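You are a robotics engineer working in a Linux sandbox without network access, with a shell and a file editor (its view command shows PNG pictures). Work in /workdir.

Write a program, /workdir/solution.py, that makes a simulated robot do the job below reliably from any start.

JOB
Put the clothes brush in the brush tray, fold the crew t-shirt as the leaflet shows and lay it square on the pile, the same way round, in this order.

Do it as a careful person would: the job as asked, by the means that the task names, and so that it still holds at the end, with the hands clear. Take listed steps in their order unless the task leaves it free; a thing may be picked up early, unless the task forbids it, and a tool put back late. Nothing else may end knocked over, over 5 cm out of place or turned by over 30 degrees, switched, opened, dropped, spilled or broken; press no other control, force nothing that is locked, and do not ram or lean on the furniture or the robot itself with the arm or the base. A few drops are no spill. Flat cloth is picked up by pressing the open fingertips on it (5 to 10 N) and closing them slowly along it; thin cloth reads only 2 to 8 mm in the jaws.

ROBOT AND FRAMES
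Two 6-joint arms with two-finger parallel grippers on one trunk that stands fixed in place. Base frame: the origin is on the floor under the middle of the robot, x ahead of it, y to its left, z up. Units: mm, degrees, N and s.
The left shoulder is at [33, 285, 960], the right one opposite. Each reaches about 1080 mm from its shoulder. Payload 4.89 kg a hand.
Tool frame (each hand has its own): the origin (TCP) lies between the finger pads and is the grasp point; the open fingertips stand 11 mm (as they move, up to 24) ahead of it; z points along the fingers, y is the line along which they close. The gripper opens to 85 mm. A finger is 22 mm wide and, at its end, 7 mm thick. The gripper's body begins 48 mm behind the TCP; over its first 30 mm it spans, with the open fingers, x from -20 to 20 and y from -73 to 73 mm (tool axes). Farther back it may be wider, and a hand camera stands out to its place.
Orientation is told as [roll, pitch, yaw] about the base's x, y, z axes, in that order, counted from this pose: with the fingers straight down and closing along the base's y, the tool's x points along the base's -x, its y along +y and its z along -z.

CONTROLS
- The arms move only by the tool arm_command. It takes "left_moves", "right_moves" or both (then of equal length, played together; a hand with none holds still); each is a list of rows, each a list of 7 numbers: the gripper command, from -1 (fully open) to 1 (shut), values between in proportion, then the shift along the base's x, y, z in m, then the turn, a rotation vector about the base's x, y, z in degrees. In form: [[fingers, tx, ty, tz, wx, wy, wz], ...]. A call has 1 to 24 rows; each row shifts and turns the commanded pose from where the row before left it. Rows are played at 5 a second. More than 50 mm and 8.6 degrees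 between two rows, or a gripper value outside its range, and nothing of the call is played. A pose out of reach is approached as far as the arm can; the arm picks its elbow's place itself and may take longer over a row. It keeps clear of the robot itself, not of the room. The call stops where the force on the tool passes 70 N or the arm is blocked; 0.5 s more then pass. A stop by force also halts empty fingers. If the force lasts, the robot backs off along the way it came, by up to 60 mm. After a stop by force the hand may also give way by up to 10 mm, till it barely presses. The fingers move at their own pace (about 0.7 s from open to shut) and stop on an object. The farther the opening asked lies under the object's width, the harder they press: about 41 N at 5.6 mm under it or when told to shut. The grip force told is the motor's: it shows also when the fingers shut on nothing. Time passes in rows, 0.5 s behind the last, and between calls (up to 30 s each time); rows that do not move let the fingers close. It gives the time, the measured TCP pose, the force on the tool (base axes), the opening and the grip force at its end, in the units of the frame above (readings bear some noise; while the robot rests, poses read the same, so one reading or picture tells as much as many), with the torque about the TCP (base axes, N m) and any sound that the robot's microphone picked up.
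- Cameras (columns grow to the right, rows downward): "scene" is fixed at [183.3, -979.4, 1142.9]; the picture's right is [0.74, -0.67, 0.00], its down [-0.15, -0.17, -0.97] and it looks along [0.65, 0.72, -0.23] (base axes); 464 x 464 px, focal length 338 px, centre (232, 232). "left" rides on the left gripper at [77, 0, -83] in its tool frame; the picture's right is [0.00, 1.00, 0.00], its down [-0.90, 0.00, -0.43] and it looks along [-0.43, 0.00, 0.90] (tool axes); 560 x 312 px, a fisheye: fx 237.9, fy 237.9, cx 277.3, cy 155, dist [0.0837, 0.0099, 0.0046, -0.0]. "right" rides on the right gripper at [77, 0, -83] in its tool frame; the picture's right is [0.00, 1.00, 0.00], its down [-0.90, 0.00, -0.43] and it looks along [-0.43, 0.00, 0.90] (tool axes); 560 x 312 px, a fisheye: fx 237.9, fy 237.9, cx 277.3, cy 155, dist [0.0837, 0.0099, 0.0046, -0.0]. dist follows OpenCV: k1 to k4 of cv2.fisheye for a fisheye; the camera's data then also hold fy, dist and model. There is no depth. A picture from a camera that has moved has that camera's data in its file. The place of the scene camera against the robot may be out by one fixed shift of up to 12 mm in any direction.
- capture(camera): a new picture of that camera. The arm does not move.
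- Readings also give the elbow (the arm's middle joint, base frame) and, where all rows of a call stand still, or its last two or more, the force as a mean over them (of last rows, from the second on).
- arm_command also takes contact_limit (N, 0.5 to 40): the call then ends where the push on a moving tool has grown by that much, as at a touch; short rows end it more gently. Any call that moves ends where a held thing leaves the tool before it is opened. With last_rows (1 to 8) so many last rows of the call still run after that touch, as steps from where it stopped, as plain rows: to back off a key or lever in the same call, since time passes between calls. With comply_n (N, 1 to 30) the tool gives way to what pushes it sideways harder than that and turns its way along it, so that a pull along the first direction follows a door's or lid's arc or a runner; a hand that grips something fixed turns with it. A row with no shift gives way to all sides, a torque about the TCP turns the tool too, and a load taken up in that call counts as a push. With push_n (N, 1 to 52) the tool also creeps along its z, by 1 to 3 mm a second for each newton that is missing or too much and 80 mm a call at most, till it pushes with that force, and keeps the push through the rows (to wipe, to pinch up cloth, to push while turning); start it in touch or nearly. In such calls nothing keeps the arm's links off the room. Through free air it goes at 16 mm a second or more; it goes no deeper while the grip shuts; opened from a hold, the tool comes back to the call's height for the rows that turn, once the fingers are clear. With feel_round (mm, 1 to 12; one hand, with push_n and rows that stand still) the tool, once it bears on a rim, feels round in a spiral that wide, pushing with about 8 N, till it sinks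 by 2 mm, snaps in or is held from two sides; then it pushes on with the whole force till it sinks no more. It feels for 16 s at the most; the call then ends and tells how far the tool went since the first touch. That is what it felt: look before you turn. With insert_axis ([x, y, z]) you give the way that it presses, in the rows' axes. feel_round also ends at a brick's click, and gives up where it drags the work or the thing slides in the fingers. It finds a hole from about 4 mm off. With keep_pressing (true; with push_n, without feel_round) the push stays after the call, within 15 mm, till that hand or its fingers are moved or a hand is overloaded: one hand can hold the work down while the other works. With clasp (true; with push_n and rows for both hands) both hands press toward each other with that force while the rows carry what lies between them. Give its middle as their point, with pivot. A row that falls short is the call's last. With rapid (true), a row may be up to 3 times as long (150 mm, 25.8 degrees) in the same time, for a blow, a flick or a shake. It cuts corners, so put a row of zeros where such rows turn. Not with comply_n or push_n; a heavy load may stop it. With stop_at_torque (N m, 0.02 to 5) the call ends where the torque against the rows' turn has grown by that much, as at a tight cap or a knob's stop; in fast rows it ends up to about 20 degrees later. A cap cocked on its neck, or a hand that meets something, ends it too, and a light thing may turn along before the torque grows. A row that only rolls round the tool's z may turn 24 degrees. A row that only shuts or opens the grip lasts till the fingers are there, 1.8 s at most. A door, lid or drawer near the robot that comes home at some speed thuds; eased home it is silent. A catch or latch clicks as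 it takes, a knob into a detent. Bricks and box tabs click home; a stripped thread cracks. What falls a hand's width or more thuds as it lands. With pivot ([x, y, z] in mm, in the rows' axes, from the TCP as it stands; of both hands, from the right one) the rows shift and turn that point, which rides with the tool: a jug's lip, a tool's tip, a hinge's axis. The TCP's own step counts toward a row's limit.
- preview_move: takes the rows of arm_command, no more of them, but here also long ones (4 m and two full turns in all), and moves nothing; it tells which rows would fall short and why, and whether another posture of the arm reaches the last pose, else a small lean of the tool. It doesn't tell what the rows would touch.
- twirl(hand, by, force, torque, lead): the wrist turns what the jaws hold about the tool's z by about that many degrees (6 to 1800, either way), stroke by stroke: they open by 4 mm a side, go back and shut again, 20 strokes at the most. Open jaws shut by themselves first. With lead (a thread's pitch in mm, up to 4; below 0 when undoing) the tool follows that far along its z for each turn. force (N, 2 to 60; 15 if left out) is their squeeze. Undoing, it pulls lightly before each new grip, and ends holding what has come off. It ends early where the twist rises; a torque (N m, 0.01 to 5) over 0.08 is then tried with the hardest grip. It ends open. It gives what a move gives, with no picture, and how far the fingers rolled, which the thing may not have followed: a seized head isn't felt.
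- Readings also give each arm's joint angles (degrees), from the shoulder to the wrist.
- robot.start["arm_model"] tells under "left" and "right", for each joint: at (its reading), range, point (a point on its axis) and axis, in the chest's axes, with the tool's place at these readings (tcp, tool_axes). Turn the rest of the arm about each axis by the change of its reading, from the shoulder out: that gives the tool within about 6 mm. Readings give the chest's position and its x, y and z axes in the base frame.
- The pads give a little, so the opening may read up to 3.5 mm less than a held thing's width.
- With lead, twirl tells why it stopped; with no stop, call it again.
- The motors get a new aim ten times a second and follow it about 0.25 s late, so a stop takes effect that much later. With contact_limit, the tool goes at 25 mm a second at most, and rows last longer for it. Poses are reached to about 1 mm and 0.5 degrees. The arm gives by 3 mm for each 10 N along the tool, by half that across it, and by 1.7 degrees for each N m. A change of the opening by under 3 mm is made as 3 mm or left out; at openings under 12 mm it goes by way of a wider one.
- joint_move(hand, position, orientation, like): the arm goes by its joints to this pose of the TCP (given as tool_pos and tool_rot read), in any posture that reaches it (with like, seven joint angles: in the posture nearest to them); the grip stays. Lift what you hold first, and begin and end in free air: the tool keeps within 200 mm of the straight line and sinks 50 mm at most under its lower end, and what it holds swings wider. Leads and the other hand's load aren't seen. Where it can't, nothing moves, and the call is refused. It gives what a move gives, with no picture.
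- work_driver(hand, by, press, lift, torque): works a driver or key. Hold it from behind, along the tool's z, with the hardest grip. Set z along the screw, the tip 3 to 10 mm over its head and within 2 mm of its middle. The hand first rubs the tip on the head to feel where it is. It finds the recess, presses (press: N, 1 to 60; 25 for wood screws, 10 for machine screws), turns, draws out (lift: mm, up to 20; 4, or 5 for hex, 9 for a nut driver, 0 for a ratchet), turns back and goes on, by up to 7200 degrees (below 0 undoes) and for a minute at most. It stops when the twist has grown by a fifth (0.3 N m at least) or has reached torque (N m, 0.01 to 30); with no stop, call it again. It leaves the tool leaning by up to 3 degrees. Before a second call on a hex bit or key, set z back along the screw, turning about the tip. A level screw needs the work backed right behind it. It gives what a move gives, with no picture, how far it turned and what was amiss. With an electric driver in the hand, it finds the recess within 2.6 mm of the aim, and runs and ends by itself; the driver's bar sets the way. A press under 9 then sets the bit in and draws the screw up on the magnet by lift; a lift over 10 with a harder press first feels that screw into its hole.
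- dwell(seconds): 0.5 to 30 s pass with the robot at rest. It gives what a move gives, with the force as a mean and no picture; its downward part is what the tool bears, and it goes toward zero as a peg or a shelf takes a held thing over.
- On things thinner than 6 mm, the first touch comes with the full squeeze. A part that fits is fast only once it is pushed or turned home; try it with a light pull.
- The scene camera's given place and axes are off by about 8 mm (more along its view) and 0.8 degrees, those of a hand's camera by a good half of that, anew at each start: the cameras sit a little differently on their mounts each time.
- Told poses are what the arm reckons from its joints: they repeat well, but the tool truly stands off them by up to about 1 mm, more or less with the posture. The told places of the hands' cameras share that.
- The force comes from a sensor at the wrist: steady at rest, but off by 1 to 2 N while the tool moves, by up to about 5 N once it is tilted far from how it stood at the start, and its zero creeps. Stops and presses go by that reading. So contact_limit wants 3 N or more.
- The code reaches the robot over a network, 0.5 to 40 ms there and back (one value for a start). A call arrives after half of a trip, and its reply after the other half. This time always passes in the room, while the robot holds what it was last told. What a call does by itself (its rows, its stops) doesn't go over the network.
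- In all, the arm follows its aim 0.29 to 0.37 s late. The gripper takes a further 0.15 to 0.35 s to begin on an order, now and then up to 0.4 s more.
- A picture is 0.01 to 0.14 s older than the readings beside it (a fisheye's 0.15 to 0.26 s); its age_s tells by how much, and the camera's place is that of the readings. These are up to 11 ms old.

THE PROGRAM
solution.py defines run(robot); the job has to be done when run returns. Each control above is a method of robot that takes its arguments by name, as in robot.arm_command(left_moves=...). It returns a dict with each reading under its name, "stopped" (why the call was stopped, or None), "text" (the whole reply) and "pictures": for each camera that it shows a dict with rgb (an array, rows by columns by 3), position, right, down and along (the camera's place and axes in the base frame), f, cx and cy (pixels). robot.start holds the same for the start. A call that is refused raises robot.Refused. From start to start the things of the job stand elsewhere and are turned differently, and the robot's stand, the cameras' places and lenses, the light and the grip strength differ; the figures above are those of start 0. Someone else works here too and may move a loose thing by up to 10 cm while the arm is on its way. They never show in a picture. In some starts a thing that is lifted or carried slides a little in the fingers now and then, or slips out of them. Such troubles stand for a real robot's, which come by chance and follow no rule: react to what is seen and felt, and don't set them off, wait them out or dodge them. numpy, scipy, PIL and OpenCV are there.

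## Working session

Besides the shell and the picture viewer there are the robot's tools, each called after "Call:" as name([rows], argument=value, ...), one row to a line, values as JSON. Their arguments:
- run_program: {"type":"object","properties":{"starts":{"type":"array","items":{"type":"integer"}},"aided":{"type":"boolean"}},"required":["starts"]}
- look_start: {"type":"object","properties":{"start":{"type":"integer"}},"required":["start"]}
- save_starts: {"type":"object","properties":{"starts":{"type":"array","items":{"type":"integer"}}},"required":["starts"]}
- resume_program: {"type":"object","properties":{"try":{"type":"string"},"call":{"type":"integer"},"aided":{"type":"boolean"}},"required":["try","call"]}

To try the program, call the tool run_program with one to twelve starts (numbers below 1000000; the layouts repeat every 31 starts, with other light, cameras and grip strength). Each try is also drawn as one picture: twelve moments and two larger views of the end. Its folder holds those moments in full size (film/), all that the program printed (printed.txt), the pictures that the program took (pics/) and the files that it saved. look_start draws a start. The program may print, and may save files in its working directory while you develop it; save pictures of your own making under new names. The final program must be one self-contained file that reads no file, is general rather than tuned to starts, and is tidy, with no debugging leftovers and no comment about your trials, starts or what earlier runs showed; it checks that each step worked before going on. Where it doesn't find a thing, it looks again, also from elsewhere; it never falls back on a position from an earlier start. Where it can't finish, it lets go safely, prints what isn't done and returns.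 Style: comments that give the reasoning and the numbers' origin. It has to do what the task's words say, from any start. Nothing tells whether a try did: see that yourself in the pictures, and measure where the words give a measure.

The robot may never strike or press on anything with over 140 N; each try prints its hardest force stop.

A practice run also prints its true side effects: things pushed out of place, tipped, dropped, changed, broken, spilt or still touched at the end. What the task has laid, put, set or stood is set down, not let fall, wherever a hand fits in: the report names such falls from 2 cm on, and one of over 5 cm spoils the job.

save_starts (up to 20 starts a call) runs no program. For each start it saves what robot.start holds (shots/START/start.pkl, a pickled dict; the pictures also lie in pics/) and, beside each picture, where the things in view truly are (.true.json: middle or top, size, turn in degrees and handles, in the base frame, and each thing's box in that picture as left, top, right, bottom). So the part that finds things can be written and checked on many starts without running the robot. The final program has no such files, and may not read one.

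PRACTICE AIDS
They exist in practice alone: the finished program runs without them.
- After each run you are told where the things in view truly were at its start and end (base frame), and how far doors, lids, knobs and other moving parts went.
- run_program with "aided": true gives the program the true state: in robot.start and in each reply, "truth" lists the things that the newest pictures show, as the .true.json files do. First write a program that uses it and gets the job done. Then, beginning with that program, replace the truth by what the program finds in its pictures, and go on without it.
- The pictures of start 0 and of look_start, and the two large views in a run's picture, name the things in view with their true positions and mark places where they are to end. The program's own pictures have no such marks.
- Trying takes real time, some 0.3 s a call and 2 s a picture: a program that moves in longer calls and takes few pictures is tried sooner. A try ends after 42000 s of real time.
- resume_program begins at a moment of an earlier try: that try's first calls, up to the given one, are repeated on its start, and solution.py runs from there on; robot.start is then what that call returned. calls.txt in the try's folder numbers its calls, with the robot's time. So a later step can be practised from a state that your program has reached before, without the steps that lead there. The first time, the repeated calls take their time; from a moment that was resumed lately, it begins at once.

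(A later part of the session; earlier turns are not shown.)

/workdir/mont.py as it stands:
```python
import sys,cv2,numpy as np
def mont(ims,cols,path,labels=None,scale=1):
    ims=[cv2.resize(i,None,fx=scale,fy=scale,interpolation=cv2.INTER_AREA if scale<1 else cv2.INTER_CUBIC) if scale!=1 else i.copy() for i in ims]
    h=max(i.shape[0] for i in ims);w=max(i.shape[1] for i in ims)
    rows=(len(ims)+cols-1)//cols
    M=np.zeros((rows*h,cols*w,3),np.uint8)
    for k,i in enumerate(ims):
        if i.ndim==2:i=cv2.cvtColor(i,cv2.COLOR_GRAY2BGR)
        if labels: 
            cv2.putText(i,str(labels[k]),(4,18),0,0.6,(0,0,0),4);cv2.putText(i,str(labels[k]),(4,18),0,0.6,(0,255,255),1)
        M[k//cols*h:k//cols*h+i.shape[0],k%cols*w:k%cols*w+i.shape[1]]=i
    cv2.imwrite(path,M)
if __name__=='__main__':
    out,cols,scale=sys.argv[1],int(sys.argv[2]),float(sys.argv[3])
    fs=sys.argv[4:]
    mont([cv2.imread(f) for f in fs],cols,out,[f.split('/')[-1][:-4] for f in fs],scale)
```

```bash
cd /workdir && sed -n 295,492p f/d_job.py
```

```text
    def shift_tray(self, centre, angle):
        """Draw the tray, just seen from above, to a new place by one end wall."""
        arms = self.arms

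        def wall(middle, facing, outside, up, gap=None):
            tip = at(middle + heading(facing) * (TRAY_SIZE[0] / 2 + outside), TABLE + 10 + up)
            return {'left': (tip, tool(facing - 90), gap)}

        # The jaws open 21 mm to pass between wall and brush. After a miss they aim a little to either side.
        for outside in (0, 4, -3, 8, 0):
            tray = self.tray
            arms.move(wall(tray.centre, tray.angle, outside, 60, gap=21), wall(tray.centre, tray.angle, outside, 22))
            with suppress(Slipped):
                if not arms.move(wall(tray.centre, tray.angle, outside, 0), contact_limit=5):
                    arms.set_jaws(['left'], 0)
                if arms.holds('left') and arms.gap('left') < 10:
                    # It swings round only where its corners are clear of both the shirt and the table's end.
                    clear = wall(vec(self.edge + 115, self.left_end - 150), min(angle, tray.angle), outside, 2)
                    goal = wall(centre, angle, outside, 2)
                    arms.move(*([clear, goal] if abs(angle - tray.angle) > 45 else [goal]))
                    tray.centre, tray.angle = centre.copy(), angle
            arms.move({'left': (None, None, 21)}, {'left': (arms.tip('left') + 60 * UP,)})
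            self.look_into_tray()
            if distance(centre, self.tray.centre) + abs(angle - self.tray.angle) < 18:
                return
        raise GiveUp('the tray does not move')

    def park_tray(self):
        """Lengthwise at the table's left end it takes the least room."""
        self.tray_home = self.tray.centre.copy(), self.tray.angle
        self.shift_tray(vec(self.edge + 115, self.left_end - 50), 180)

    def return_tray(self):
        self.look_into_tray()
        self.shift_tray(*self.tray_home)
        if not self.brush_in_tray:
            self.flaws.append('the brush is no longer seen in the tray')

    # ---- folding

    def fit_shirt(self, pictures, guesses, doubt, z, covered=lambda xy: False):
        """The first fit that matches most of the outline in view, or None if the shirt doesn't have that shape."""
        def hidden(xy):
            return over(self.pile, xy, 15) | (xy[:, 0] < self.edge + 8) | covered(xy)

        fits = (fit_outline(pictures, guess, doubt, z, hidden=hidden) for guess in guesses)
        return next((shirt for shirt, share in fits if share > 0.5), None)

    def measure(self, guesses, doubt, z):
        """Look at the shirt with one camera over each end, and so check that it has the shape expected."""
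        collar, hem = guesses[0](0, vec(60, 600))[:, 1]
        self.shirt = self.search("the shirt's expected outline",
                                 lambda pictures: self.fit_shirt(pictures, guesses, doubt, z),
                                 left=max(collar, 120), right=min(hem, collar - 440, 0))

    def pile_side(self):
        """The greatest y of the pile."""
        return self.pile(-PILE_WIDTH / 2, vec(0, PILE_LENGTH))[:, 1].max()

    def take_from_heap(self):
        """The left hand takes the cuff that lies on the left, the right hand the hem corner of the same side."""
        self.see_pile(self.search_pile())
        heap = self.search('the shirt', lambda pictures: find_heap(pictures, self.pile))
        middle = (heap[:, 1].min() + heap[:, 1].max()) / 2
        for back, aside in ((225, 0), (190, 40), (260, -40)):
            eye = vec(heap[:, 0].max() - back, middle + aside, TABLE + 340)
            pictures = self.look(left=eye_at(eye + (0, 200, 0)), right=eye_at(eye - (0, 170, 0)))
            necks = [neck.pose for picture in pictures if (neck := find_neck(picture, self.pile))]
            if necks:
                break
        else:
            raise GiveUp("the shirt's collar cannot be found")
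        neck = Frame(*np.mean(necks, 0))
        # The cuff's corner is the heap's outermost point along the sleeve, which slopes by 0.45.
        cuff, corner = heap[(vec(1, -0.45) @ neck.of(heap)).argmin()], neck(*LOOSE_CORNER)
        # The right hand slants in under the heap's top, so that it takes the corner alone.
        slanted = leaning('right', at(corner, TABLE + 28), neck.angle, neck.angle + 19, least=25)
        on_cuff = bite('left', cuff + 2 * neck.up, neck.angle - 58, neck.angle + 32, depth=38, gap=40, layers=2)
        pinch(self.arms, {'left': on_cuff, 'right': Spot(corner, slanted, 40, LOOSE_CORNER_HEIGHT, force=0)})

    def shoulder_lies_flat(self):
        """Behind the held cuff, the shirt's top edge slopes by a third; tucked under, by a quarter or less."""
        back = vec(110, 150, 190, 230)
        points = self.arms.tip('left')[:2] + (0, 50) - np.outer(back, (1, 0))
        offsets = edge_offsets(self.look(left=())[0], points, np.tile(vec(0, 1), (4, 1)), TABLE + 5, 90)
        seen = np.isfinite(offsets)
        return seen.sum() > 1 and np.polyfit(back[seen], offsets[seen], 1)[0] > 0.295

    def spread(self):
        """Hang the shirt out in front of the table and draw it back over the edge, which smooths it."""
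        arms, edge = self.arms, self.edge
        # The hands stay 15 mm closer than their points of the cloth, which keeps it flat but not stretched.
        span, ahead = HEM_HOLD[1] - CUFF_HOLD[1] - 15, CUFF_HOLD[0] - HEM_HOLD[0]
        hem_y = max(self.pile_side() + 65, min(self.left_end - 825, -150))

        def holding(cuff, hem, aside=0):
            """Cuff and hem corner, each so far beyond the table's edge and so high over its top."""
            tips = {'left': vec(edge + cuff[0], hem_y + aside + span, TABLE + cuff[1]),
                    'right': vec(edge + hem[0], hem_y + aside, TABLE + hem[1])}
            return {hand: (tips[hand], leaning(hand, tips[hand], yaw)) for hand, yaw in zip(HANDS, (90, -30))}

        def hanging(x):
            """From 440 mm up, the shirt's lower side just clears the table."""
            return holding((x, 440 + ahead), (x, 440))

        def lying(x, height):
            return holding((x, height), (x - ahead, height))

        # The first lift parts the hands only a little: the hem has to come off the chest before they can.
        lifted = {hand: tip for hand, (tip, _) in hanging(0).items()}
        carry(arms, {'left': (arms.tip('left') + (-60, 40, 155),), 'right': (arms.tip('right') + (-80, -60, 175),)},
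              {'left': (lifted['left'] - (0, 45, 0), tool(60)), 'right': (lifted['right'] + (0, 20, 0), tool(-15))})
        for tries_left in (2, 1, 0):
            carry(arms, hanging(-150), step=30)
            # Nothing holds the shoulder, so it curls. The table's edge strokes it out again if it meets
            # the sleeve close under the fingers, and if the shirt comes onto it aslant, hem end first.
            carry(arms, holding((-130, 45), (-130, 37), aside=130), step=40)
            carry(arms, holding((10, 42), (-40, 37), aside=20), step=32)
            carry(arms, lying(120, 42), step=30)
            carry(arms, lying(330, 31), step=36)
            if self.shoulder_lies_flat():
                break
            if tries_left:
                carry(arms, hanging(30))
        else:
            self.flaws.append("the shirt's far shoulder is not seen to lie smooth")
        # Then as far as the left hand reaches with a lean of 34 degrees; more would put its wrist on the table.
        drawn = 520
        while stretch('left', lying(drawn, 20)['left'][0], tool(90, 34, 6)) > REACH:
            drawn -= 5
        carry(arms, lying(drawn, 20), step=36)

        # The left hand keeps the cuff for the first fold, and hides the sleeve while the right one looks.
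        let_go(arms, ['right'], 45, (45, 0))
        cuff = arms.tip('left')[:2]
        guess = Unfolded(*Frame.about(cuff, CUFF_HOLD, 90).pose, HALF_WIDTH - 8, HALF_WIDTH - 3, LENGTH)
        for x, y in ((620, 230), (580, 150), (660, 100)):
            self.shirt = self.fit_shirt(self.look(right=eye_at(vec(x, hem_y + y, TABLE + 510), tilt=10)), [guess],
                                        (30, 30, 5, 15, 15, 8), TABLE + 4, lambda xy: distance(xy, cuff) < 230)
            if self.shirt:
                return
        raise GiveUp('the shirt does not lie flat')

    def fold_far_side(self):
        """Fold along u = 142, half of the pile's width."""
        shirt, fold, depth = self.shirt, PILE_WIDTH / 2 - 1, 36
        # The hem corner is taken anew, now that it is seen: aslant, as a bite along an edge would crumple it.
        rim, inward = shirt(shirt.far_end, shirt.length - 12), shirt.angle + 60
        pinch(self.arms, {'right': bite('right', rim, inward, inward - 90, depth, gap=40, layers=2)})
        u, v = shirt.of(rim + depth * heading(inward))
        # Each held point goes to its mirror image in the fold, less what the bend and the pinch use up.
        goals = {'left': shirt(-70, 140), 'right': shirt(2 * fold - u + 10, v)}
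        carry_flap(self.arms, goals, {'left': (90, 90), 'right': (inward - 90, inward - 30)}, -shirt.across)
        guess = HalfFolded(*shirt.pose, fold, fold, 9 - HALF_WIDTH, shirt.length, cuff_out=8, cuff_down=0)
        self.measure([guess], (15, 15, 3, 25, 25, 3, 8, 3, 3), TABLE + 6)

    def slide(self, goal, points, doubt, z):
        """Slide the shirt to the goal frame by pressing on two of its points; unlike a pinch, this leaves no pleats."""
        arms = self.arms
        for _ in range(2):
            shirt, spots = self.shirt, {}
            spin = Rotation.from_euler('z', goal.angle - shirt.angle, degrees=True).as_matrix()
            for hand, point in points.items():
                # The hand turns with the cloth, and keeps the lean that the farther end of its way needs.
                start, end = shirt(*point), goal(*point)
                outbound = distance(end, BASE[hand][:2]) > distance(start, BASE[hand][:2])
                farther = end if outbound else start
                turn = leaning(hand, at(farther, TABLE + 5), outward(hand, farther))
                spots[hand] = Spot(start, spin.T @ turn if outbound else turn, 30, height=2.6, force=5.5)
            press(arms, spots)
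            arms.move({hand: (at(goal(*point), arms.tip(hand)[2]), spin @ arms.turn(hand))
                       for hand, point in points.items()}, step=32, batch=7)
            arms.move({hand: (arms.tip(hand) + (-25, 0, 70),) for hand in HANDS})
            # The shirt may have followed all the way, part of it, or not at all.
            self.measure([shirt.moved(*pose) for pose in np.linspace(goal.pose, shirt.pose, 3)], doubt, z)
            if all(distance(self.shirt(*point), goal(*point)) < 40 for point in points.values()):
                return
        raise GiveUp('the shirt does not slide')

    def push_away(self):
        """Slide the shirt until its near hem corner and cuff lie on the table, turned no more than that needs."""
        shirt = self.shirt
        points = {'left': (shirt.far_top - 70, 95), 'right': (shirt.far_end - 30, shirt.length - 50)}
        far_corner = shirt.far_end, shirt.length
        for angle in np.arange(86, 70, -0.25):
            goal = Frame.about(vec(self.edge + 30, 0), (shirt.near_end, shirt.length), angle)
            goal.y += shirt(*far_corner)[1] - goal(*far_corner)[1] + 10
            at_full_reach = stretch('left', at(goal(*points['left']), TABLE + 10), tool(6, 36, 6)) > REACH - 2
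            if at_full_reach or goal(*shirt.cuff(CUFF_TOP))[0] > self.edge + 24:
                break
        self.slide(goal, points, (30, 30, 4, 8, 8, 12, 10, 12, 12), TABLE + 6)

    def fold_near_side(self):
        shirt = self.shirt
        # The second fold makes up for the first: at the top partly, so that the collar stays in the
        # middle. Both ends are kept under the pile's width, as the packet spreads when it is turned
        # over, most of all at the sleeves.
        near_top = np.clip(0.6 * shirt.far_top - 0.8 * (PILE_WIDTH - 13), -150, -122)
```

```bash
cd /workdir && cat f/a_core.py
```

```text
"""Put the clothes brush in its tray, fold the t-shirt as the leaflet shows and lay it on the pile.

The shirt lies heaped, face up, with its hem thrown over its chest. It is taken by a cuff and a hem
corner, hung in front of the table and drawn back over the edge, which leaves it face down with the
collar to the left. The sides are folded in, then the hem. The packet is lifted by its crease,
turned, and laid on the pile with its collar on top and at the same end as the others'.

The spread shirt needs the tray's place, and the left hand does not reach the pile where it stands,
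so both are slid aside for a while and slid back at the end.

Things are found in the hand cameras' pictures. Units are mm, degrees and N in the base frame;
"far" and "near" are told from the robot.
"""
import copy
import math
from contextlib import suppress
from dataclasses import astuple, dataclass, replace

import cv2
import numpy as np
from scipy.optimize import least_squares
from scipy.spatial.transform import Rotation

HANDS = ('left', 'right')

# Measured sizes of the workplace and its things.
TABLE = 740.0  # height of the table's top
BRUSH_SIZE, BRUSH_HEIGHT = (130.0, 42.0), 33.0
TRAY_SIZE, TRAY_HEIGHT = (180.0, 95.0), 22.0
PILE_WIDTH, PILE_LENGTH, PILE_TOP = 286.0, 372.0, TABLE + 39

# From the leaflet: the folded shirt's size, and how far it may be off in size or place.
FOLDED_WIDTH, FOLDED_LENGTH, TOLERANCE = 290.0, 360.0, 25.0


class GiveUp(Exception):
    """A step cannot be finished."""


class Slipped(GiveUp):
    """A hand has lost what it held."""


def vec(*values):
    return np.array(values, float)


UP = vec(0, 0, 1)


def heading(degrees):
    return vec(math.cos(math.radians(degrees)), math.sin(math.radians(degrees)))


def bearing(direction):
    return math.degrees(math.atan2(direction[1], direction[0]))


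def distance(a, b):
    return np.linalg.norm(a - b, axis=-1)


def at(xy, z):
    """The point or points xy at the height z."""
    xy = np.asarray(xy, float)[..., :2]
    return np.concatenate([xy, np.broadcast_to(z, xy.shape[:-1])[..., None]], -1)


def mirrored(point, a, b):
    """Where a fold along the line from a to b takes the point."""
    along = (b - a) / distance(a, b)
    return 2 * (a + along * ((point - a) @ along)) - point


# ------------------------------------------------------------------ the shirt's shapes

@dataclass
class Frame:
    """Places on a shirt: u across it, v down from the line through the collar's two points.

    The angle is the bearing from hem to collar. While the shirt is folded, with its collar to the
    left, u grows toward its far side.
    """
    x: float
    y: float
    angle: float

    @staticmethod
    def about(place, point, angle):
        """The frame at this angle whose point (u, v) lies at place."""
        return Frame(*place[:2] - Frame(0, 0, angle)(*point), angle)

    @property
    def pose(self):
        return self.x, self.y, self.angle

    @property
    def up(self):
        return heading(self.angle)

    @property
    def across(self):
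        return heading(self.angle - 90)

    def __call__(self, u, v):
        return vec(self.x, self.y) + np.multiply.outer(u, self.across) - np.multiply.outer(v, self.up)

    def of(self, xy):
        offset = np.asarray(xy)[..., :2] - (self.x, self.y)
        return vec(offset @ self.across, -offset @ self.up)

    def moved(self, x, y, angle):
        return replace(self, x=x, y=y, angle=angle)


# The flat shirt's pattern as (u, v), measured on it; the other half is its mirror image.
LENGTH, HALF_WIDTH = 680.0, 248.0
NECKLINE = [(0, 21), (35, 18), (60, 11), (78, 0), (92, 15)]
SHOULDER, CUFF_TOP, CUFF_LOW, ARMPIT = (207, 62), (365, 148), (297, 272), (HALF_WIDTH, 255)
TOP_EDGE = [*NECKLINE, (145, 37), SHOULDER, CUFF_TOP]
MIDDLE = (0, 190)  # of a shirt on the pile


def top_edge(u):
    return float(np.interp(abs(u), *zip(*TOP_EDGE)))


def shoulders(far, near):
    """The shirt's top edge from u = far to u = near."""
    return [(far, top_edge(far)), *NECKLINE[:0:-1], *[(-u, v) for u, v in NECKLINE], (near, top_edge(near))]


# Each shape below is a stage of the work. Its corners go round it anticlockwise, and its fields
# are what is measured in pictures: mostly the u of a side at its top and its lower end.

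@dataclass
class Neck(Frame):
    """The collar and one shoulder, as they show at the heap's rim."""
    droop: float

    def corners(self):
        return [NECKLINE[3], NECKLINE[1], *[(-u, v) for u, v in NECKLINE], (-SHOULDER[0], SHOULDER[1] + self.droop)]


@dataclass
class Unfolded(Frame):
    """The shirt's hem, far side and shoulders; the near side still hangs over the table's edge."""
    far_top: float
    far_end: float
    length: float

    def corners(self):
        return [(-HALF_WIDTH, self.length), (self.far_end, self.length), (self.far_top, ARMPIT[1]),
                *shoulders(SHOULDER[0], -SHOULDER[0])]


@dataclass
class HalfFolded(Frame):
    """The far side is folded in. The near sleeve lies off the pattern by cuff_out and cuff_down."""
    far_top: float
    far_end: float
    near_end: float
    length: float
    cuff_out: float
    cuff_down: float

    def cuff(self, corner):
        return -corner[0] - self.cuff_out, corner[1] + self.cuff_down

    def corners(self):
        return [(self.far_end, self.length), *shoulders(self.far_top, -SHOULDER[0]), self.cuff(CUFF_TOP),
                self.cuff(CUFF_LOW), (-ARMPIT[0], ARMPIT[1]), (self.near_end, self.length), (self.far_end, self.length)]


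@dataclass
class Folded(Frame):
    """Both sides are folded in. The lower end is the hem or, once that is folded up, the crease."""
    far_top: float
    far_end: float
    near_top: float
    near_end: float
    far_length: float
    near_length: float

    @property
    def widths(self):
        return vec(self.far_top - self.near_top, self.far_end - self.near_end)

    @property
    def length(self):
        return (self.far_length + self.near_length) / 2

    def corners(self):
        return [(self.far_end, self.far_length), *shoulders(self.far_top, self.near_top),
                (self.near_end, self.near_length), (self.far_end, self.far_length)]


@dataclass
class CollarEnd(Frame):
    """What shows of the folded sides while the hem is held up."""
    far_top: float
    near_top: float

    def corners(self):
        return [(self.far_top, 110), *shoulders(self.far_top, self.near_top), (self.near_top, 110)]


def outline(shape):
    return shape(*np.transpose(shape.corners()))


def over(pile, xy, margin):
    """Whether xy lies on the pile or within margin of it."""
    u, v = pile.of(xy)
    return (np.abs(u) < PILE_WIDTH / 2 + margin) & (np.abs(v - PILE_LENGTH / 2 + 5) < PILE_LENGTH / 2 + margin)


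# ------------------------------------------------------------------ pictures

class Picture:
    """A hand camera's picture with a colour score: 0 on the blue table, 1 on the orange cloth."""

    def __init__(self, data):
        self.data = data
        self.axes = np.transpose([data['right'], data['down'], data['along']])
        self.eye = vec(*data['position'])
        self.rgb = cv2.GaussianBlur(data['rgb'].astype(np.float32), (0, 0), 0.6)
        red, green, blue = np.moveaxis(self.rgb, -1, 0)
        # A ratio of colours is the same in light and shade. Its two ends are taken from the picture
        # itself, so the colour cast drops out; the usual values stand in for one that doesn't show.
        warmth = (red - blue) / (red + blue + 6)
        lit = self.rgb.max(-1) > 50
        cold = warmth[lit & (warmth < -0.07)]
        warm = warmth[lit & (warmth > 0.35) & (green < 0.75 * red)]
        table = np.median(cold) if cold.size > 500 else -0.22
        cloth = np.median(warm) if warm.size > 500 else 0.58
        self.score = ((warmth - table) / (cloth - table)).astype(np.float32)

    def remounted(self, mount):
        """The same picture from a camera turned (3 angles) and shifted (3 lengths) in its own axes."""
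        other = copy.copy(self)
        other.axes = self.axes @ Rotation.from_rotvec(mount[:3], degrees=True).as_matrix()
        other.eye = self.eye + self.axes @ mount[3:]
        return other

    def pixel(self, points):
        """Column and row of points in the base frame, by OpenCV's fisheye model."""
        data = self.data
        x, y, z = np.moveaxis((np.asarray(points, float) - self.eye) @ self.axes, -1, 0)
        radius = np.maximum(np.hypot(x, y), 1e-9)
        angle = np.arctan2(radius, z)
        scale = angle * np.polyval([*data['dist'][::-1], 1], angle ** 2) / radius
        return np.stack([data['cx'] + data['f'] * x * scale, data['cy'] + data['fy'] * y * scale], -1)

    def sample(self, image, points):
        """The image's values at a 2-D array of points; NaN outside the picture."""
        pixels = self.pixel(points).astype(np.float32)
        return cv2.remap(image, pixels[..., 0], pixels[..., 1], cv2.INTER_LINEAR,
                         borderMode=cv2.BORDER_CONSTANT, borderValue=[math.nan] * 3)

    def shading(self, points):
        """Brightness of the cloth at the points, as a logarithm so that exposure drops out."""
        return self.sample(np.log(self.rgb[..., 0] + 20), points)


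def edge_offsets(picture, points, normals, z, span):
    """How far along each normal, within span, cloth gives way to bare table (NaN where it doesn't)."""
    steps = np.arange(-span - 9, span + 10, 1.0)
    score = picture.sample(picture.score, at(points[:, None] + steps[:, None] * normals[:, None], z))
    # An edge counts only with clear cloth 9 mm before it and clear table 9 mm behind it,
    # which rules out the fingers, the tray and the floor.
    before, inner, outer, after = score[:, :-19], score[:, 9:-10], score[:, 10:-9], score[:, 19:]
    hit = (before > 0.7) & (inner >= 0.5) & (outer < 0.5) & (after < 0.2)
    offsets = np.where(hit, steps[9:-10] + (inner - 0.5) / np.maximum(inner - outer, 1e-6), np.inf)
    nearest = offsets[np.arange(len(points)), np.abs(offsets).argmin(1)]
    return np.where(np.isfinite(nearest), nearest, np.nan)


def along_outline(shape, counts):
    """Points on the shape's sides, so many on each, and their outward normals."""
    corners, points, normals = outline(shape), [], []
    for a, b, count in zip(corners, corners[1:], counts):
        along = (b - a) / distance(a, b)
        points.append(a + (np.arange(count)[:, None] + 0.5) / max(count, 1) * (b - a))
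        normals.append(np.tile([along[1], -along[0]], (count, 1)))
    return np.concatenate(points), np.concatenate(normals)


def fit_outline(pictures, guess, doubt, z, spans=(60, 45, 30, 20, 14, 14), within=6, hidden=None):
    """Fit a shape to the cloth's edges, which are looked for within ever smaller spans.

    doubt tells how far each field of the guess may be out. Returns the shape and the share of its
    outline that lies within so many mm of an edge. hidden tells where no edge can show; up to half
    of the outline is excused for that.
    """
    shape, start, doubt = type(guess), vec(*astuple(guess)), vec(*doubt)
    fields = start.copy()
    corners = outline(guess)
    counts = np.ceil(distance(corners[1:], corners[:-1]) / 6).astype(int)
    for span in spans:
        points, normals = along_outline(shape(*fields), counts)
        slopes = np.stack([((along_outline(shape(*fields + nudge), counts)[0] - points) * normals).sum(1) / 0.1
                           for nudge in np.eye(len(fields)) * 0.1], 1)
        # The nearer camera has the say on each point: it sees finer and looks less from the side.
        offsets = np.stack([edge_offsets(picture, points, normals, z, span) for picture in pictures])
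        nearness = np.stack([distance(at(points, z), picture.eye) ** -4 for picture in pictures])
        nearness = nearness / nearness.max(0) * np.isfinite(offsets)
        offset = np.nansum(offsets * nearness, 0) / np.maximum(nearness.sum(0), 1e-9)
        in_view = ~hidden(points) if hidden else np.full(len(points), True)
        seen = in_view & (nearness.sum(0) > 0)
        # Least squares with Cauchy weights. Neighbours on a wavy edge err together, so a point
        # counts as if it were good to 10 mm only.
        step = np.zeros(len(fields))
        for _ in range(5):
            weights = seen / (1 + ((offset - slopes @ step) / (span / 4)) ** 2) / 10 ** 2
            step = np.linalg.solve(slopes.T @ (slopes * weights[:, None]) + np.diag(doubt ** -2),
                                   slopes.T @ (weights * offset) + (start - fields) / doubt ** 2)
        fields += step
    matched = seen & (np.abs(offset - slopes @ step) < within)
    return shape(*fields), matched.sum() / max(in_view.sum(), len(points) / 2)
```

```bash
cd /workdir && cat f/b_find.py; cat hm.py; cat own.py; cat fv.py
```

```text
# ------------------------------------------------------------------ finding things

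# Pictures are laid onto a level grid that covers all the table within the arms' reach.
CELL = 2.0
GRID = np.stack(np.meshgrid(np.arange(500, 1400, CELL), np.arange(-950, 950, CELL), indexing='ij'), -1)

# Where the hand's own fingers and body show in its camera's picture, in pixels.
FINGERS = [[(135, 178), (215, 178), (215, 312), (0, 312)], [(345, 178), (425, 178), (560, 312), (345, 312)],
           [(0, 292), (560, 292), (560, 312), (0, 312)]]

# Colour scores: the table stays under BARE in light and shade; the grey tray lies just over it.
BARE = 0.14


def unhidden(picture, points):
    free = np.ones(picture.score.shape, np.float32)
    for corners in FINGERS:
        cv2.fillPoly(free, [np.int32(corners)], 0)
    return picture.sample(free, points) > 0.99


def common_spots(first, second):
    """Details of the cloth as each of two pictures, taken from one place, puts them on the table."""
    z = TABLE + 15
    points = at(GRID, z)
    views, both = [], np.uint8(distance(GRID, first.eye[:2]) < 650)
    for picture in (first, second):
        grey = np.nan_to_num(picture.shading(points))
        detail = cv2.GaussianBlur(grey, (0, 0), 1) - cv2.GaussianBlur(grey, (0, 0), 6)
        views.append(np.uint8(np.clip(128 + 350 * detail, 0, 255)))
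        both &= unhidden(picture, points)
    cloth = cv2.dilate(np.uint8(first.sample(first.score, points) > 0.8), np.ones((9, 9)))
    here = cv2.goodFeaturesToTrack(views[0], 150, 0.02, 6, mask=cv2.erode(both, np.ones((27, 27))) & cloth, blockSize=9)
    if here is None or len(here) < 10:
        return np.zeros((2, 0, 3))
    there, found, _ = cv2.calcOpticalFlowPyrLK(*views, here, None, winSize=(23, 23), maxLevel=2)
    return [at(GRID[0, 0] + CELL * cells[found[:, 0] > 0, 0, ::-1], z) for cells in (here, there)]


def mount_error(first, *others):
    """How a hand camera sits off its told place, from pictures taken with it turned about that place.

    With the right mount, all pictures put a detail at the same spot, and the middle of the jaws
    shows halfway between the two dark fingers.
    """
    pairs = [(other, *common_spots(first, other)) for other in others]
    # Rows 222 to 240 cross the finger pads, and these alone are dark in all of the pictures.
    light = np.max([picture.rgb for picture in (first, *others)], 0).max(-1)[222:240].mean(0)
    dark = np.flatnonzero(light < 0.6 * np.percentile(light[225:330], 20))
    jaw_column = (dark[dark < 277].max(initial=0) + dark[dark > 277].min(initial=554)) / 2
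    jaw_middle = first.eye + first.axes @ vec(0, 41, 117)

    def landing(picture, spots, mount):
        eye = picture.eye + picture.axes @ mount[3:]
        rays = (spots - picture.eye) @ Rotation.from_rotvec(picture.axes @ mount[:3], degrees=True).as_matrix().T
        return (eye + rays * (spots[:, 2:] - eye[2]) / rays[:, 2:])[:, :2]

    def misses(mount):
        """Each miss over its expected size: 3 mm, 0.7 pixels, and the mount's stated play."""
        apart = np.concatenate([landing(first, here, mount) - landing(other, there, mount)
                                for other, here, there in pairs]).ravel() / 3
        off_middle = first.remounted(mount).pixel(jaw_middle)[0] - jaw_column
        return [*apart / np.sqrt(1 + apart ** 2), off_middle / 0.7, *mount / np.repeat([0.35, 4.0], 3)]

    return least_squares(misses, np.zeros(6)).x


def plan_view(pictures, z):
    """Colour score and colour on the grid at height z, from the nearest camera that sees each cell."""
    points = at(GRID, z)
    nearest = np.full(GRID.shape[:2], np.inf)
    score, rgb = np.full(GRID.shape[:2], np.nan, np.float32), np.zeros(points.shape, np.float32)
    for picture in pictures:
        away = distance(GRID, picture.eye[:2])
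        better = unhidden(picture, points) & (away < nearest)
        nearest[better] = away[better]
        score[better] = picture.sample(picture.score, points)[better]
        rgb[better] = picture.sample(picture.rgb, points)[better]
    return score, rgb


def is_cloth(score, rgb):
    """The brush's wood scores almost as high as the cloth, but it is yellower."""
    return (score > 0.65) & (rgb[..., 1] < 0.76 * rgb[..., 0])


def blobs(mask, smallest, opening=3):
    """Rims of the grid's patches of more than smallest mm2, the largest first."""
    mask = cv2.morphologyEx(np.uint8(mask), cv2.MORPH_OPEN, np.ones((opening, opening)))
    contours = cv2.findContours(mask, cv2.RETR_EXTERNAL, cv2.CHAIN_APPROX_NONE)[0]
    rims = [np.float32(GRID[0, 0] + CELL * contour[:, 0, ::-1]) for contour in contours]
    return sorted((rim for rim in rims if cv2.contourArea(rim) > smallest), key=cv2.contourArea, reverse=True)


class Box:
    """The smallest rectangle round a rim. Its angle is the long side's, within 90 degrees of near_angle."""

    def __init__(self, rim, near_angle=0.0):
        centre, (a, b), angle = cv2.minAreaRect(rim)
        self.centre, self.size = vec(*centre), vec(max(a, b), min(a, b)) + CELL
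        self.angle = (angle + (0 if a >= b else 90) - near_angle + 90) % 180 - 90 + near_angle
        self.filled = cv2.contourArea(rim) / max(a * b, 1)

    def like(self, size, tolerance):
        """Whether the patch has this size and fills its box at least as an ellipse would."""
        return self.filled > 0.77 and np.all(np.abs(self.size - size) < tolerance)


def find_table(pictures):
    """The x of the table's near edge and the y of its left end."""
    score, rgb = plan_view(pictures, TABLE)
    top = cv2.morphologyEx(np.uint8((score < BARE) | is_cloth(score, rgb)), cv2.MORPH_OPEN, np.ones((3, 3)))
    patches = blobs(cv2.morphologyEx(top, cv2.MORPH_CLOSE, np.ones((11, 11))), 5e5, 7)
    if not patches:
        return None
    x, y = patches[0].T
    edge = np.median([x[y == column].min() for column in np.unique(y)])
    left_end = np.median([y[x == row].max() for row in np.unique(x[(x > edge) & (x < edge + 300)])])
    return float(edge - CELL), float(left_end + CELL)


def find_tray(pictures, edge, left_end, near_angle):
    """The tray's box: a pale patch of its size, on the part of the table that the left hand reaches."""
    score, rgb = plan_view(pictures, TABLE + 0.7 * TRAY_HEIGHT)
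    pale = (score > BARE + 0.02) & ~is_cloth(score, rgb) & (rgb[..., 2] > 0.45 * np.median(rgb[score < BARE][:, 2]))
    pale &= (GRID[..., 0] > edge + 8) & (GRID[..., 1] < left_end - 14)
    for rim in blobs(cv2.morphologyEx(np.uint8(pale), cv2.MORPH_CLOSE, np.ones((5, 5))), 8000, 7):
        # Black bristles against a wall cut a notch into the patch, which its hull closes.
        box = Box(cv2.convexHull(rim), near_angle)
        # Along the table's left end its outer wall merges with the floor, so the inner one places it.
        if rim[:, 1].max() > left_end - 20 and abs(box.angle - 180) < 20 and 55 < box.size[1] < TRAY_SIZE[1]:
            box.centre += heading(box.angle - 90) * (TRAY_SIZE[1] + 3 - box.size[1]) / 2
            box.size[1] = TRAY_SIZE[1]
        # The walls, seen from the side, add about 5 mm. Unlike a sheen on the cloth, the tray has full corners.
        reached = box.centre[0] < edge + 450 and box.centre[1] > left_end - 800
        if reached and box.like(vec(*TRAY_SIZE) + 5, 22) and box.filled > 0.84:
            return box
    return None


def find_brush(pictures, edge):
    """The middle of the brush's top and the bearing of its length.

    Its wooden back is looked for first, at several colour levels; failing that, wood and black
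    bristles together. The surest find wins, and of those the one seen most steeply.
    """
    z = PILE_TOP + BRUSH_HEIGHT
    found = []
    for picture in pictures:
        score, rgb = plan_view([picture], z)
        red, green, blue = np.moveaxis(rgb, -1, 0)
        steep = distance(GRID, picture.eye[:2]) < 1.15 * (picture.eye[2] - z)
        black = rgb.max(-1) < 0.5 * np.median(blue[score < BARE])
        wood = (green > 0.76 * red) & (green < red) & (red > 90)
        # Each look is a mask, its opening in cells, the size's tolerance, and a penalty in mm.
        looks = [(wood & (score > level), 5, 12, penalty) for level, penalty in ((0.46, 0), (0.41, 10), (0.36, 20))]
        looks += [((green > hue * red) & (score > np.where(black, 0.11, level)), 9, 17, 1000)
                  for hue, level in ((0.7, 0.26), (0.76, 0.36))]
        for mask, opening, tolerance, penalty in looks:
            for box in map(Box, blobs(mask & steep, 1500, opening)):
                # Its length in the picture gives its height to 9 % of the way from the camera.
                ray, shrink = at(box.centre, z) - picture.eye, BRUSH_SIZE[0] / box.size[0]
                height = picture.eye[2] + ray[2] * shrink
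                if box.like(vec(*BRUSH_SIZE) / shrink, tolerance) and 40 - 5 * tolerance < height - TABLE < 140:
                    # So it lies on the table or on the pile, unless it is clearly higher.
                    level = min(TABLE + BRUSH_HEIGHT + 2, z, key=lambda level: abs(level - height))
                    height = level if height < level - 0.09 * ray[2] else height
                    top = picture.eye + ray * (height - picture.eye[2]) / ray[2]
                    if top[0] > edge + 15:
                        found.append((np.hypot(*ray[:2]) + penalty, top, box.angle))
    return min(found, key=lambda item: item[0])[1:] if found else None


def fit_pile(pictures, guess):
    """The pile's frame near the guess. Its edges are rounded: they show 8 mm under its top and 3 mm in."""
    sizes = np.repeat([PILE_WIDTH / 2 - 3, 3 - PILE_WIDTH / 2, PILE_LENGTH - 7], 2)
    pile, share = fit_outline(pictures, Folded(*guess.pose, *sizes), (30, 30, 6, 4, 4, 4, 4, 6, 6),
                              PILE_TOP - 8, spans=(45, 30, 20, 14, 14), within=8)
    return Frame(*pile.pose) if share > 0.55 else None


def find_pile(pictures):
    """The pile's frame. Its collars must point away from the robot for the fit to hold."""
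    for box in map(Box, blobs(is_cloth(*plan_view(pictures, PILE_TOP - 8)), 6e4, 5)):
        if box.like((PILE_LENGTH + 10, PILE_WIDTH + 10), 45):
            return fit_pile(pictures, Frame(*box.centre + heading(box.angle) * PILE_LENGTH / 2, box.angle))
    return None


def find_heap(pictures, pile):
    """The rim of the largest patch of cloth beside the pile."""
    heaps = blobs(is_cloth(*plan_view(pictures, TABLE + 4)) & ~over(pile, GRID, 45), 4e4)
    return heaps[0] if heaps else None


def find_neck(picture, pile):
    """The collar on the heap's rim: one of its points is tried at every place of the rim."""
    heap = find_heap([picture], pile)
    if heap is None:
        return None
    score = np.clip(np.nan_to_num(plan_view([picture], TABLE + 4)[0], nan=0.5), 0, 1)
    best, guess = -1, None
    for angle in range(-60, 61, 4):
        neck = Neck(0, 0, angle, droop=10)
        points, normals = along_outline(neck, [4, 4, 4, 4, 4, 4, 3])
        origins = heap - neck(-NECKLINE[3][0], 0)
        cells = [np.float32((origins[:, None] + points + side * normals - GRID[0, 0]) / CELL) for side in (-5, 5)]
        inside, outside = [cv2.remap(score, each[..., 1], each[..., 0], cv2.INTER_LINEAR).mean(1) for each in cells]
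        match = inside - outside
        if match.max() > best:
            best, guess = match.max(), neck.moved(*origins[match.argmax()], angle)
    neck, share = fit_outline([picture], guess, (15, 15, 5, 15), TABLE + 4, spans=(14, 14, 10), within=3)
    return neck if share > 0.85 else None


def chest(picture, frame, z, margin=0):
    """The print on a folded shirt's chest, laid out in the shirt's own frame, without the slow shading."""
    u, v = np.meshgrid(np.arange(-90 - margin, 91 + margin, CELL), np.arange(90 - margin, 301 + margin, CELL))
    light = picture.shading(at(frame(u, v), z))
    light = np.nan_to_num(light, nan=np.nanmedian(light))
    return cv2.GaussianBlur(light, (0, 0), 0.8) - cv2.GaussianBlur(light, (0, 0), 9)


def find_chest(picture, pattern, guess, z, margin=60):
    """The frame, within margin of the guess, of a folded shirt that lies print up."""
    best, found = -1, guess
    for spins in (np.arange(-18, 19, 3), np.arange(-2, 2.1, 0.5)):
        for frame in [Frame.about(found(*MIDDLE), MIDDLE, found.angle + spin) for spin in spins]:
            matches = cv2.matchTemplate(chest(picture, frame, z, margin), pattern, cv2.TM_CCOEFF_NORMED)
            _, match, _, cell = cv2.minMaxLoc(matches)
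            if match > best:
                best, found = match, Frame(*frame(*vec(*cell) * CELL - margin), frame.angle)
    return found if best > 0.5 else None
# hm.py RUN starts : stereo height maps of the laid shirt before and after patting
from fv import *
from mont import mont
from multiprocessing import Pool
MM=1.5
def hmap(pics,pile):
    u,v=np.meshgrid(np.arange(-175,175,MM),np.arange(-25,390,MM));xy=pile(u,v)
    zs=np.arange(-6,52,1.5);cost=[];imgs=[]
    for p in pics:
        g=np.log(p.data['rgb'][...,0].astype(np.float32)+20);imgs.append(cv2.GaussianBlur(g,(0,0),.6)-cv2.GaussianBlur(g,(0,0),4))
    for z in zs:
        P=at(xy,PILE_TOP+z);V=[];M=[]
        for p,g in zip(pics,imgs):
            m=unhidden(p,P);V.append(np.nan_to_num(p.sample(g,P))*m);M.append(np.float32(m))
        B=lambda a:cv2.GaussianBlur(a,(0,0),6);num=0;den=1e-3
        E=[B(a*a) for a in V]
        for i in range(len(V)):
            for j in range(i):
                w=(B(M[i]*M[j])>.95);num=num+w*B(V[i]*V[j])/np.sqrt(E[i]*E[j]+1e-10);den=den+w
        cost.append(num/den)
    cost=np.array(cost);h=zs[cost.argmax(0)];h=cv2.medianBlur(np.float32(h),5)
    P=at(xy,PILE_TOP+15);cloth=np.nanmedian([np.where(unhidden(p,P),p.sample(p.score,P),np.nan) for p in pics],0)>.45
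    cloth=cv2.morphologyEx(np.uint8(cloth),cv2.MORPH_CLOSE,np.ones((41,41)));cloth=cv2.erode(cloth,np.ones((7,7)))>0
    return h,cloth,cost.max(0)
def one(s):
    R=Run(sys.argv[1],s);L=open(R.dir+'/log.txt').read()
    pile=Frame(*[float(x) for x in re.findall(r'-?\d+\.?\d*',re.search(r'stereo laid \S+ (.*)',L)[1].replace('float64',''))])
    fs=[f for f in R.files if 'right' in f][-15:];out=[]
    for grp in (fs[:6],fs[-6:]):
        h,m,c=hmap([R.pic(f) for f in grp],pile)
        im=cv2.applyColorMap(np.uint8(np.clip(h/45*255,0,255)),cv2.COLORMAP_TURBO);im[~m]=0
        out.append((im,np.percentile(h[m],[5,25,50,75,95,99])))
    return out
if __name__=='__main__':
    with Pool(2) as p: res=p.map(one,sys.argv[2:])
    ims=[];labs=[]
    for s,r in zip(sys.argv[2:],res):
        print(s,r[0][1],r[1][1]);ims+=[r[0][0],r[1][0]];labs+=[s,'patted']
    mont(ims,6,'v/a.png',labs)
from fv import *
for run in sys.argv[1:]:
  for d in sorted(glob.glob(f'runs/{run}_start*')):
    T=[ast.literal_eval(l[l.index('{'):]) for l in open(d+'/log.txt') if l.strip().startswith('truth {') and 'orange' in l]
    def rel(t):
        c=np.array(t['corners'])[:,:2];n=np.array(t['neck'])[:2];o=np.argsort(distance(c,n));m=c[o[2:]].mean(0)
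        fr=Frame(*n,bearing(n-m));fr=Frame(*fr(0,-20),fr.angle)
        return np.r_[fr.of(np.array(t['own_corners'])).T.ravel(),fr.of(m)[1]].round().astype(int)
    tab=[t for t in T if t['top_z']<800 and t['centre'][2]<760][-1];laid=[t for t in T if 785<t['centre'][2]<800 and t['top_z']<835][0]
    print(d[5:],'table',rel(tab),'laid',rel(laid),'top',laid['top_z']-779)
# dev loader for the final program's functions + a run's pictures
import glob,json,re,sys,ast,os
from final import *
np.set_printoptions(precision=1, suppress=True, linewidth=200)
def load(f,mount=None):
    d=json.load(open(f[:-4]+'.json'));d['rgb']=cv2.imread(f)[...,::-1].copy()
    p=Picture(d);p.file=f
    return p if mount is None else p.remounted(mount)
class Run:
    def __init__(s,run,n):
        s.dir=f'/workdir/runs/{run}_start{n}';s.files=[f for f in sorted(glob.glob(s.dir+'/pics/*.png')) if '/000_' not in f]
        s.mount={}
        for h in HANDS:
            t,ti,o=[load(f) for f in [f for f in s.files if h in f][:3]];s.mount[h]=mount_error(o,t,ti)
    def pic(s,f): return load(f,s.mount['left' if 'left' in f else 'right'])
    def eye(s,f): return np.array(json.load(open(f[:-4]+'.json'))['position'])
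```

```bash
cd /workdir && ls runs | grep 032_ ; time python3 hm.py 032 $(ls runs | grep 032_ | sed 's/.*start//' | head -9); python3 own.py 032; grep -h "^pat " runs/032_*/log.txt | head -40
```

```text
032_start3230
032_start3261
032_start3299
032_start3330
032_start3375
032_start3406
032_start3433
032_start3464
032_start3482
032_start3513
032_start3555
032_start3586
3230 [ 3.  15.  22.5 27.  33.  37.5] [ 1.5 12.  18.  22.5 28.5 34.5]
3261 [ 7.5 21.  27.  30.  33.  34.5] [ 6.  18.  22.5 25.5 30.  33. ]
3299 [ 4.5 18.  22.5 28.5 36.  40.5] [ 4.5 16.5 22.5 27.  34.5 37.5]
3330 [ 3.  19.5 25.5 30.  36.  39. ] [ 4.5 18.  22.5 27.  33.  36. ]
3375 [ 4.5 19.5 25.5 28.5 33.  39. ] [ 4.5 16.5 21.  24.  31.5 40.5]
3406 [ 6.  18.  24.  30.  37.5 43.5] [ 4.5 16.5 21.  25.5 34.5 40.5]
3433 [ 4.5 18.  24.  28.5 33.  36. ] [ 4.5 18.  24.  27.  31.5 33. ]
3464 [ 4.5 18.  25.5 30.  36.  39. ] [ 4.5 15.  22.5 27.  31.5 36. ]
3482 [ 3.  19.5 24.  28.5 33.  45. ] [ 3.  16.5 21.  24.  30.  33. ]
032_start3230 table [ 54  57 -91  71  46 139 -40 131 356] laid [-66 111 100  91 -23 167   4 119 377] top 40.0
032_start3261 table [ 60  56 -89  61  65 144 -41 127 352] laid [-65  75  65  88 -47 138  22 115 365] top 34.0
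032_start3299 table [ 55  59 -68  46  44 152 -52 125 355] laid [-86  87  79  65 -15 146  13 109 370] top 41.0
032_start3330 table [  64   46 -110   86   68  137  -44  124  353] laid [-103   79   81   73  -10  139   -9  121  369] top 39.0
032_start3375 table [ 62  54 -88  69  31 133 -46 126 351] laid [-93  85  77  73 -11 131  12 113 371] top 38.0
032_start3406 table [ 71  55 -81  66  51 136 -44 128 353] laid [-91 103  68  60 -22 151 -31 101 371] top 44.0
032_start3433 table [  62   54 -113   65   48  130  -42  123  349] laid [-88  66  71  72 -43 139  21 116 363] top 37.0
032_start3464 table [  78   58 -103   67   30  139  -41  122  354] laid [-82  84  98  58 -10 143 -11 113 364] top 42.0
032_start3482 table [ 70  51 -54  28  47 148 -53 132 354] laid [-91  82  86  46 -23 152   2 105 362] top 39.0
032_start3513 table [  45   54 -110   61   46  139  -53  125  345] laid [-54  71  88  52  10 123   7 109 357] top 41.0
032_start3555 table [  50   53 -111   73   62  144  -46  132  352] laid [-75  78  64  87 -24 150  12 112 361] top 39.0
032_start3586 table [ 52  52 -86  44  62 141 -65 132 356] laid [-61  83  77  47 -37 147  17 109 364] top 40.0
pat -92 110 6.6
pat 0 110 5.2
pat 92 110 6.9
pat -92 290 9.9
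pat 92 290 7.4
pat -92 348 7.8
pat 0 348 1.1
pat 92 348 9.6
pat -92 110 7.8
pat 0 110 7.8
pat 92 110 9.5
pat -92 290 9.5
pat 92 290 11.0
pat -92 348 9.9
pat 0 348 5.1
pat 92 348 11.0
pat -92 348 12.4
pat 0 348 5.6
pat 92 348 13.4
pat -92 290 11.7
pat 92 290 12.5
pat -92 110 10.4
pat 0 110 9.4
pat 92 110 11.7
pat -92 348 11.6
pat 0 348 8.5
pat 92 348 11.9
pat -92 290 10.3
pat 92 290 11.1
pat -92 110 9.2
pat 0 110 6.8
pat 92 110 9.9
pat -92 110 10.6
pat 0 110 11.6
pat 92 110 11.3
pat -92 290 13.4
pat 92 290 14.4
pat -92 348 13.9
pat 0 348 6.5
pat 92 348 15.0/workdir/hm.py:22: RuntimeWarning: All-NaN slice encountered
  P=at(xy,PILE_TOP+15);cloth=np.nanmedian([np.where(unhidden(p,P),p.sample(p.score,P),np.nan) for p in pics],0)>.45
/workdir/hm.py:22: RuntimeWarning: All-NaN slice encountered
  P=at(xy,PILE_TOP+15);cloth=np.nanmedian([np.where(unhidden(p,P),p.sample(p.score,P),np.nan) for p in pics],0)>.45

real	0m22.240s
user	0m37.833s
sys	0m0.919s
```

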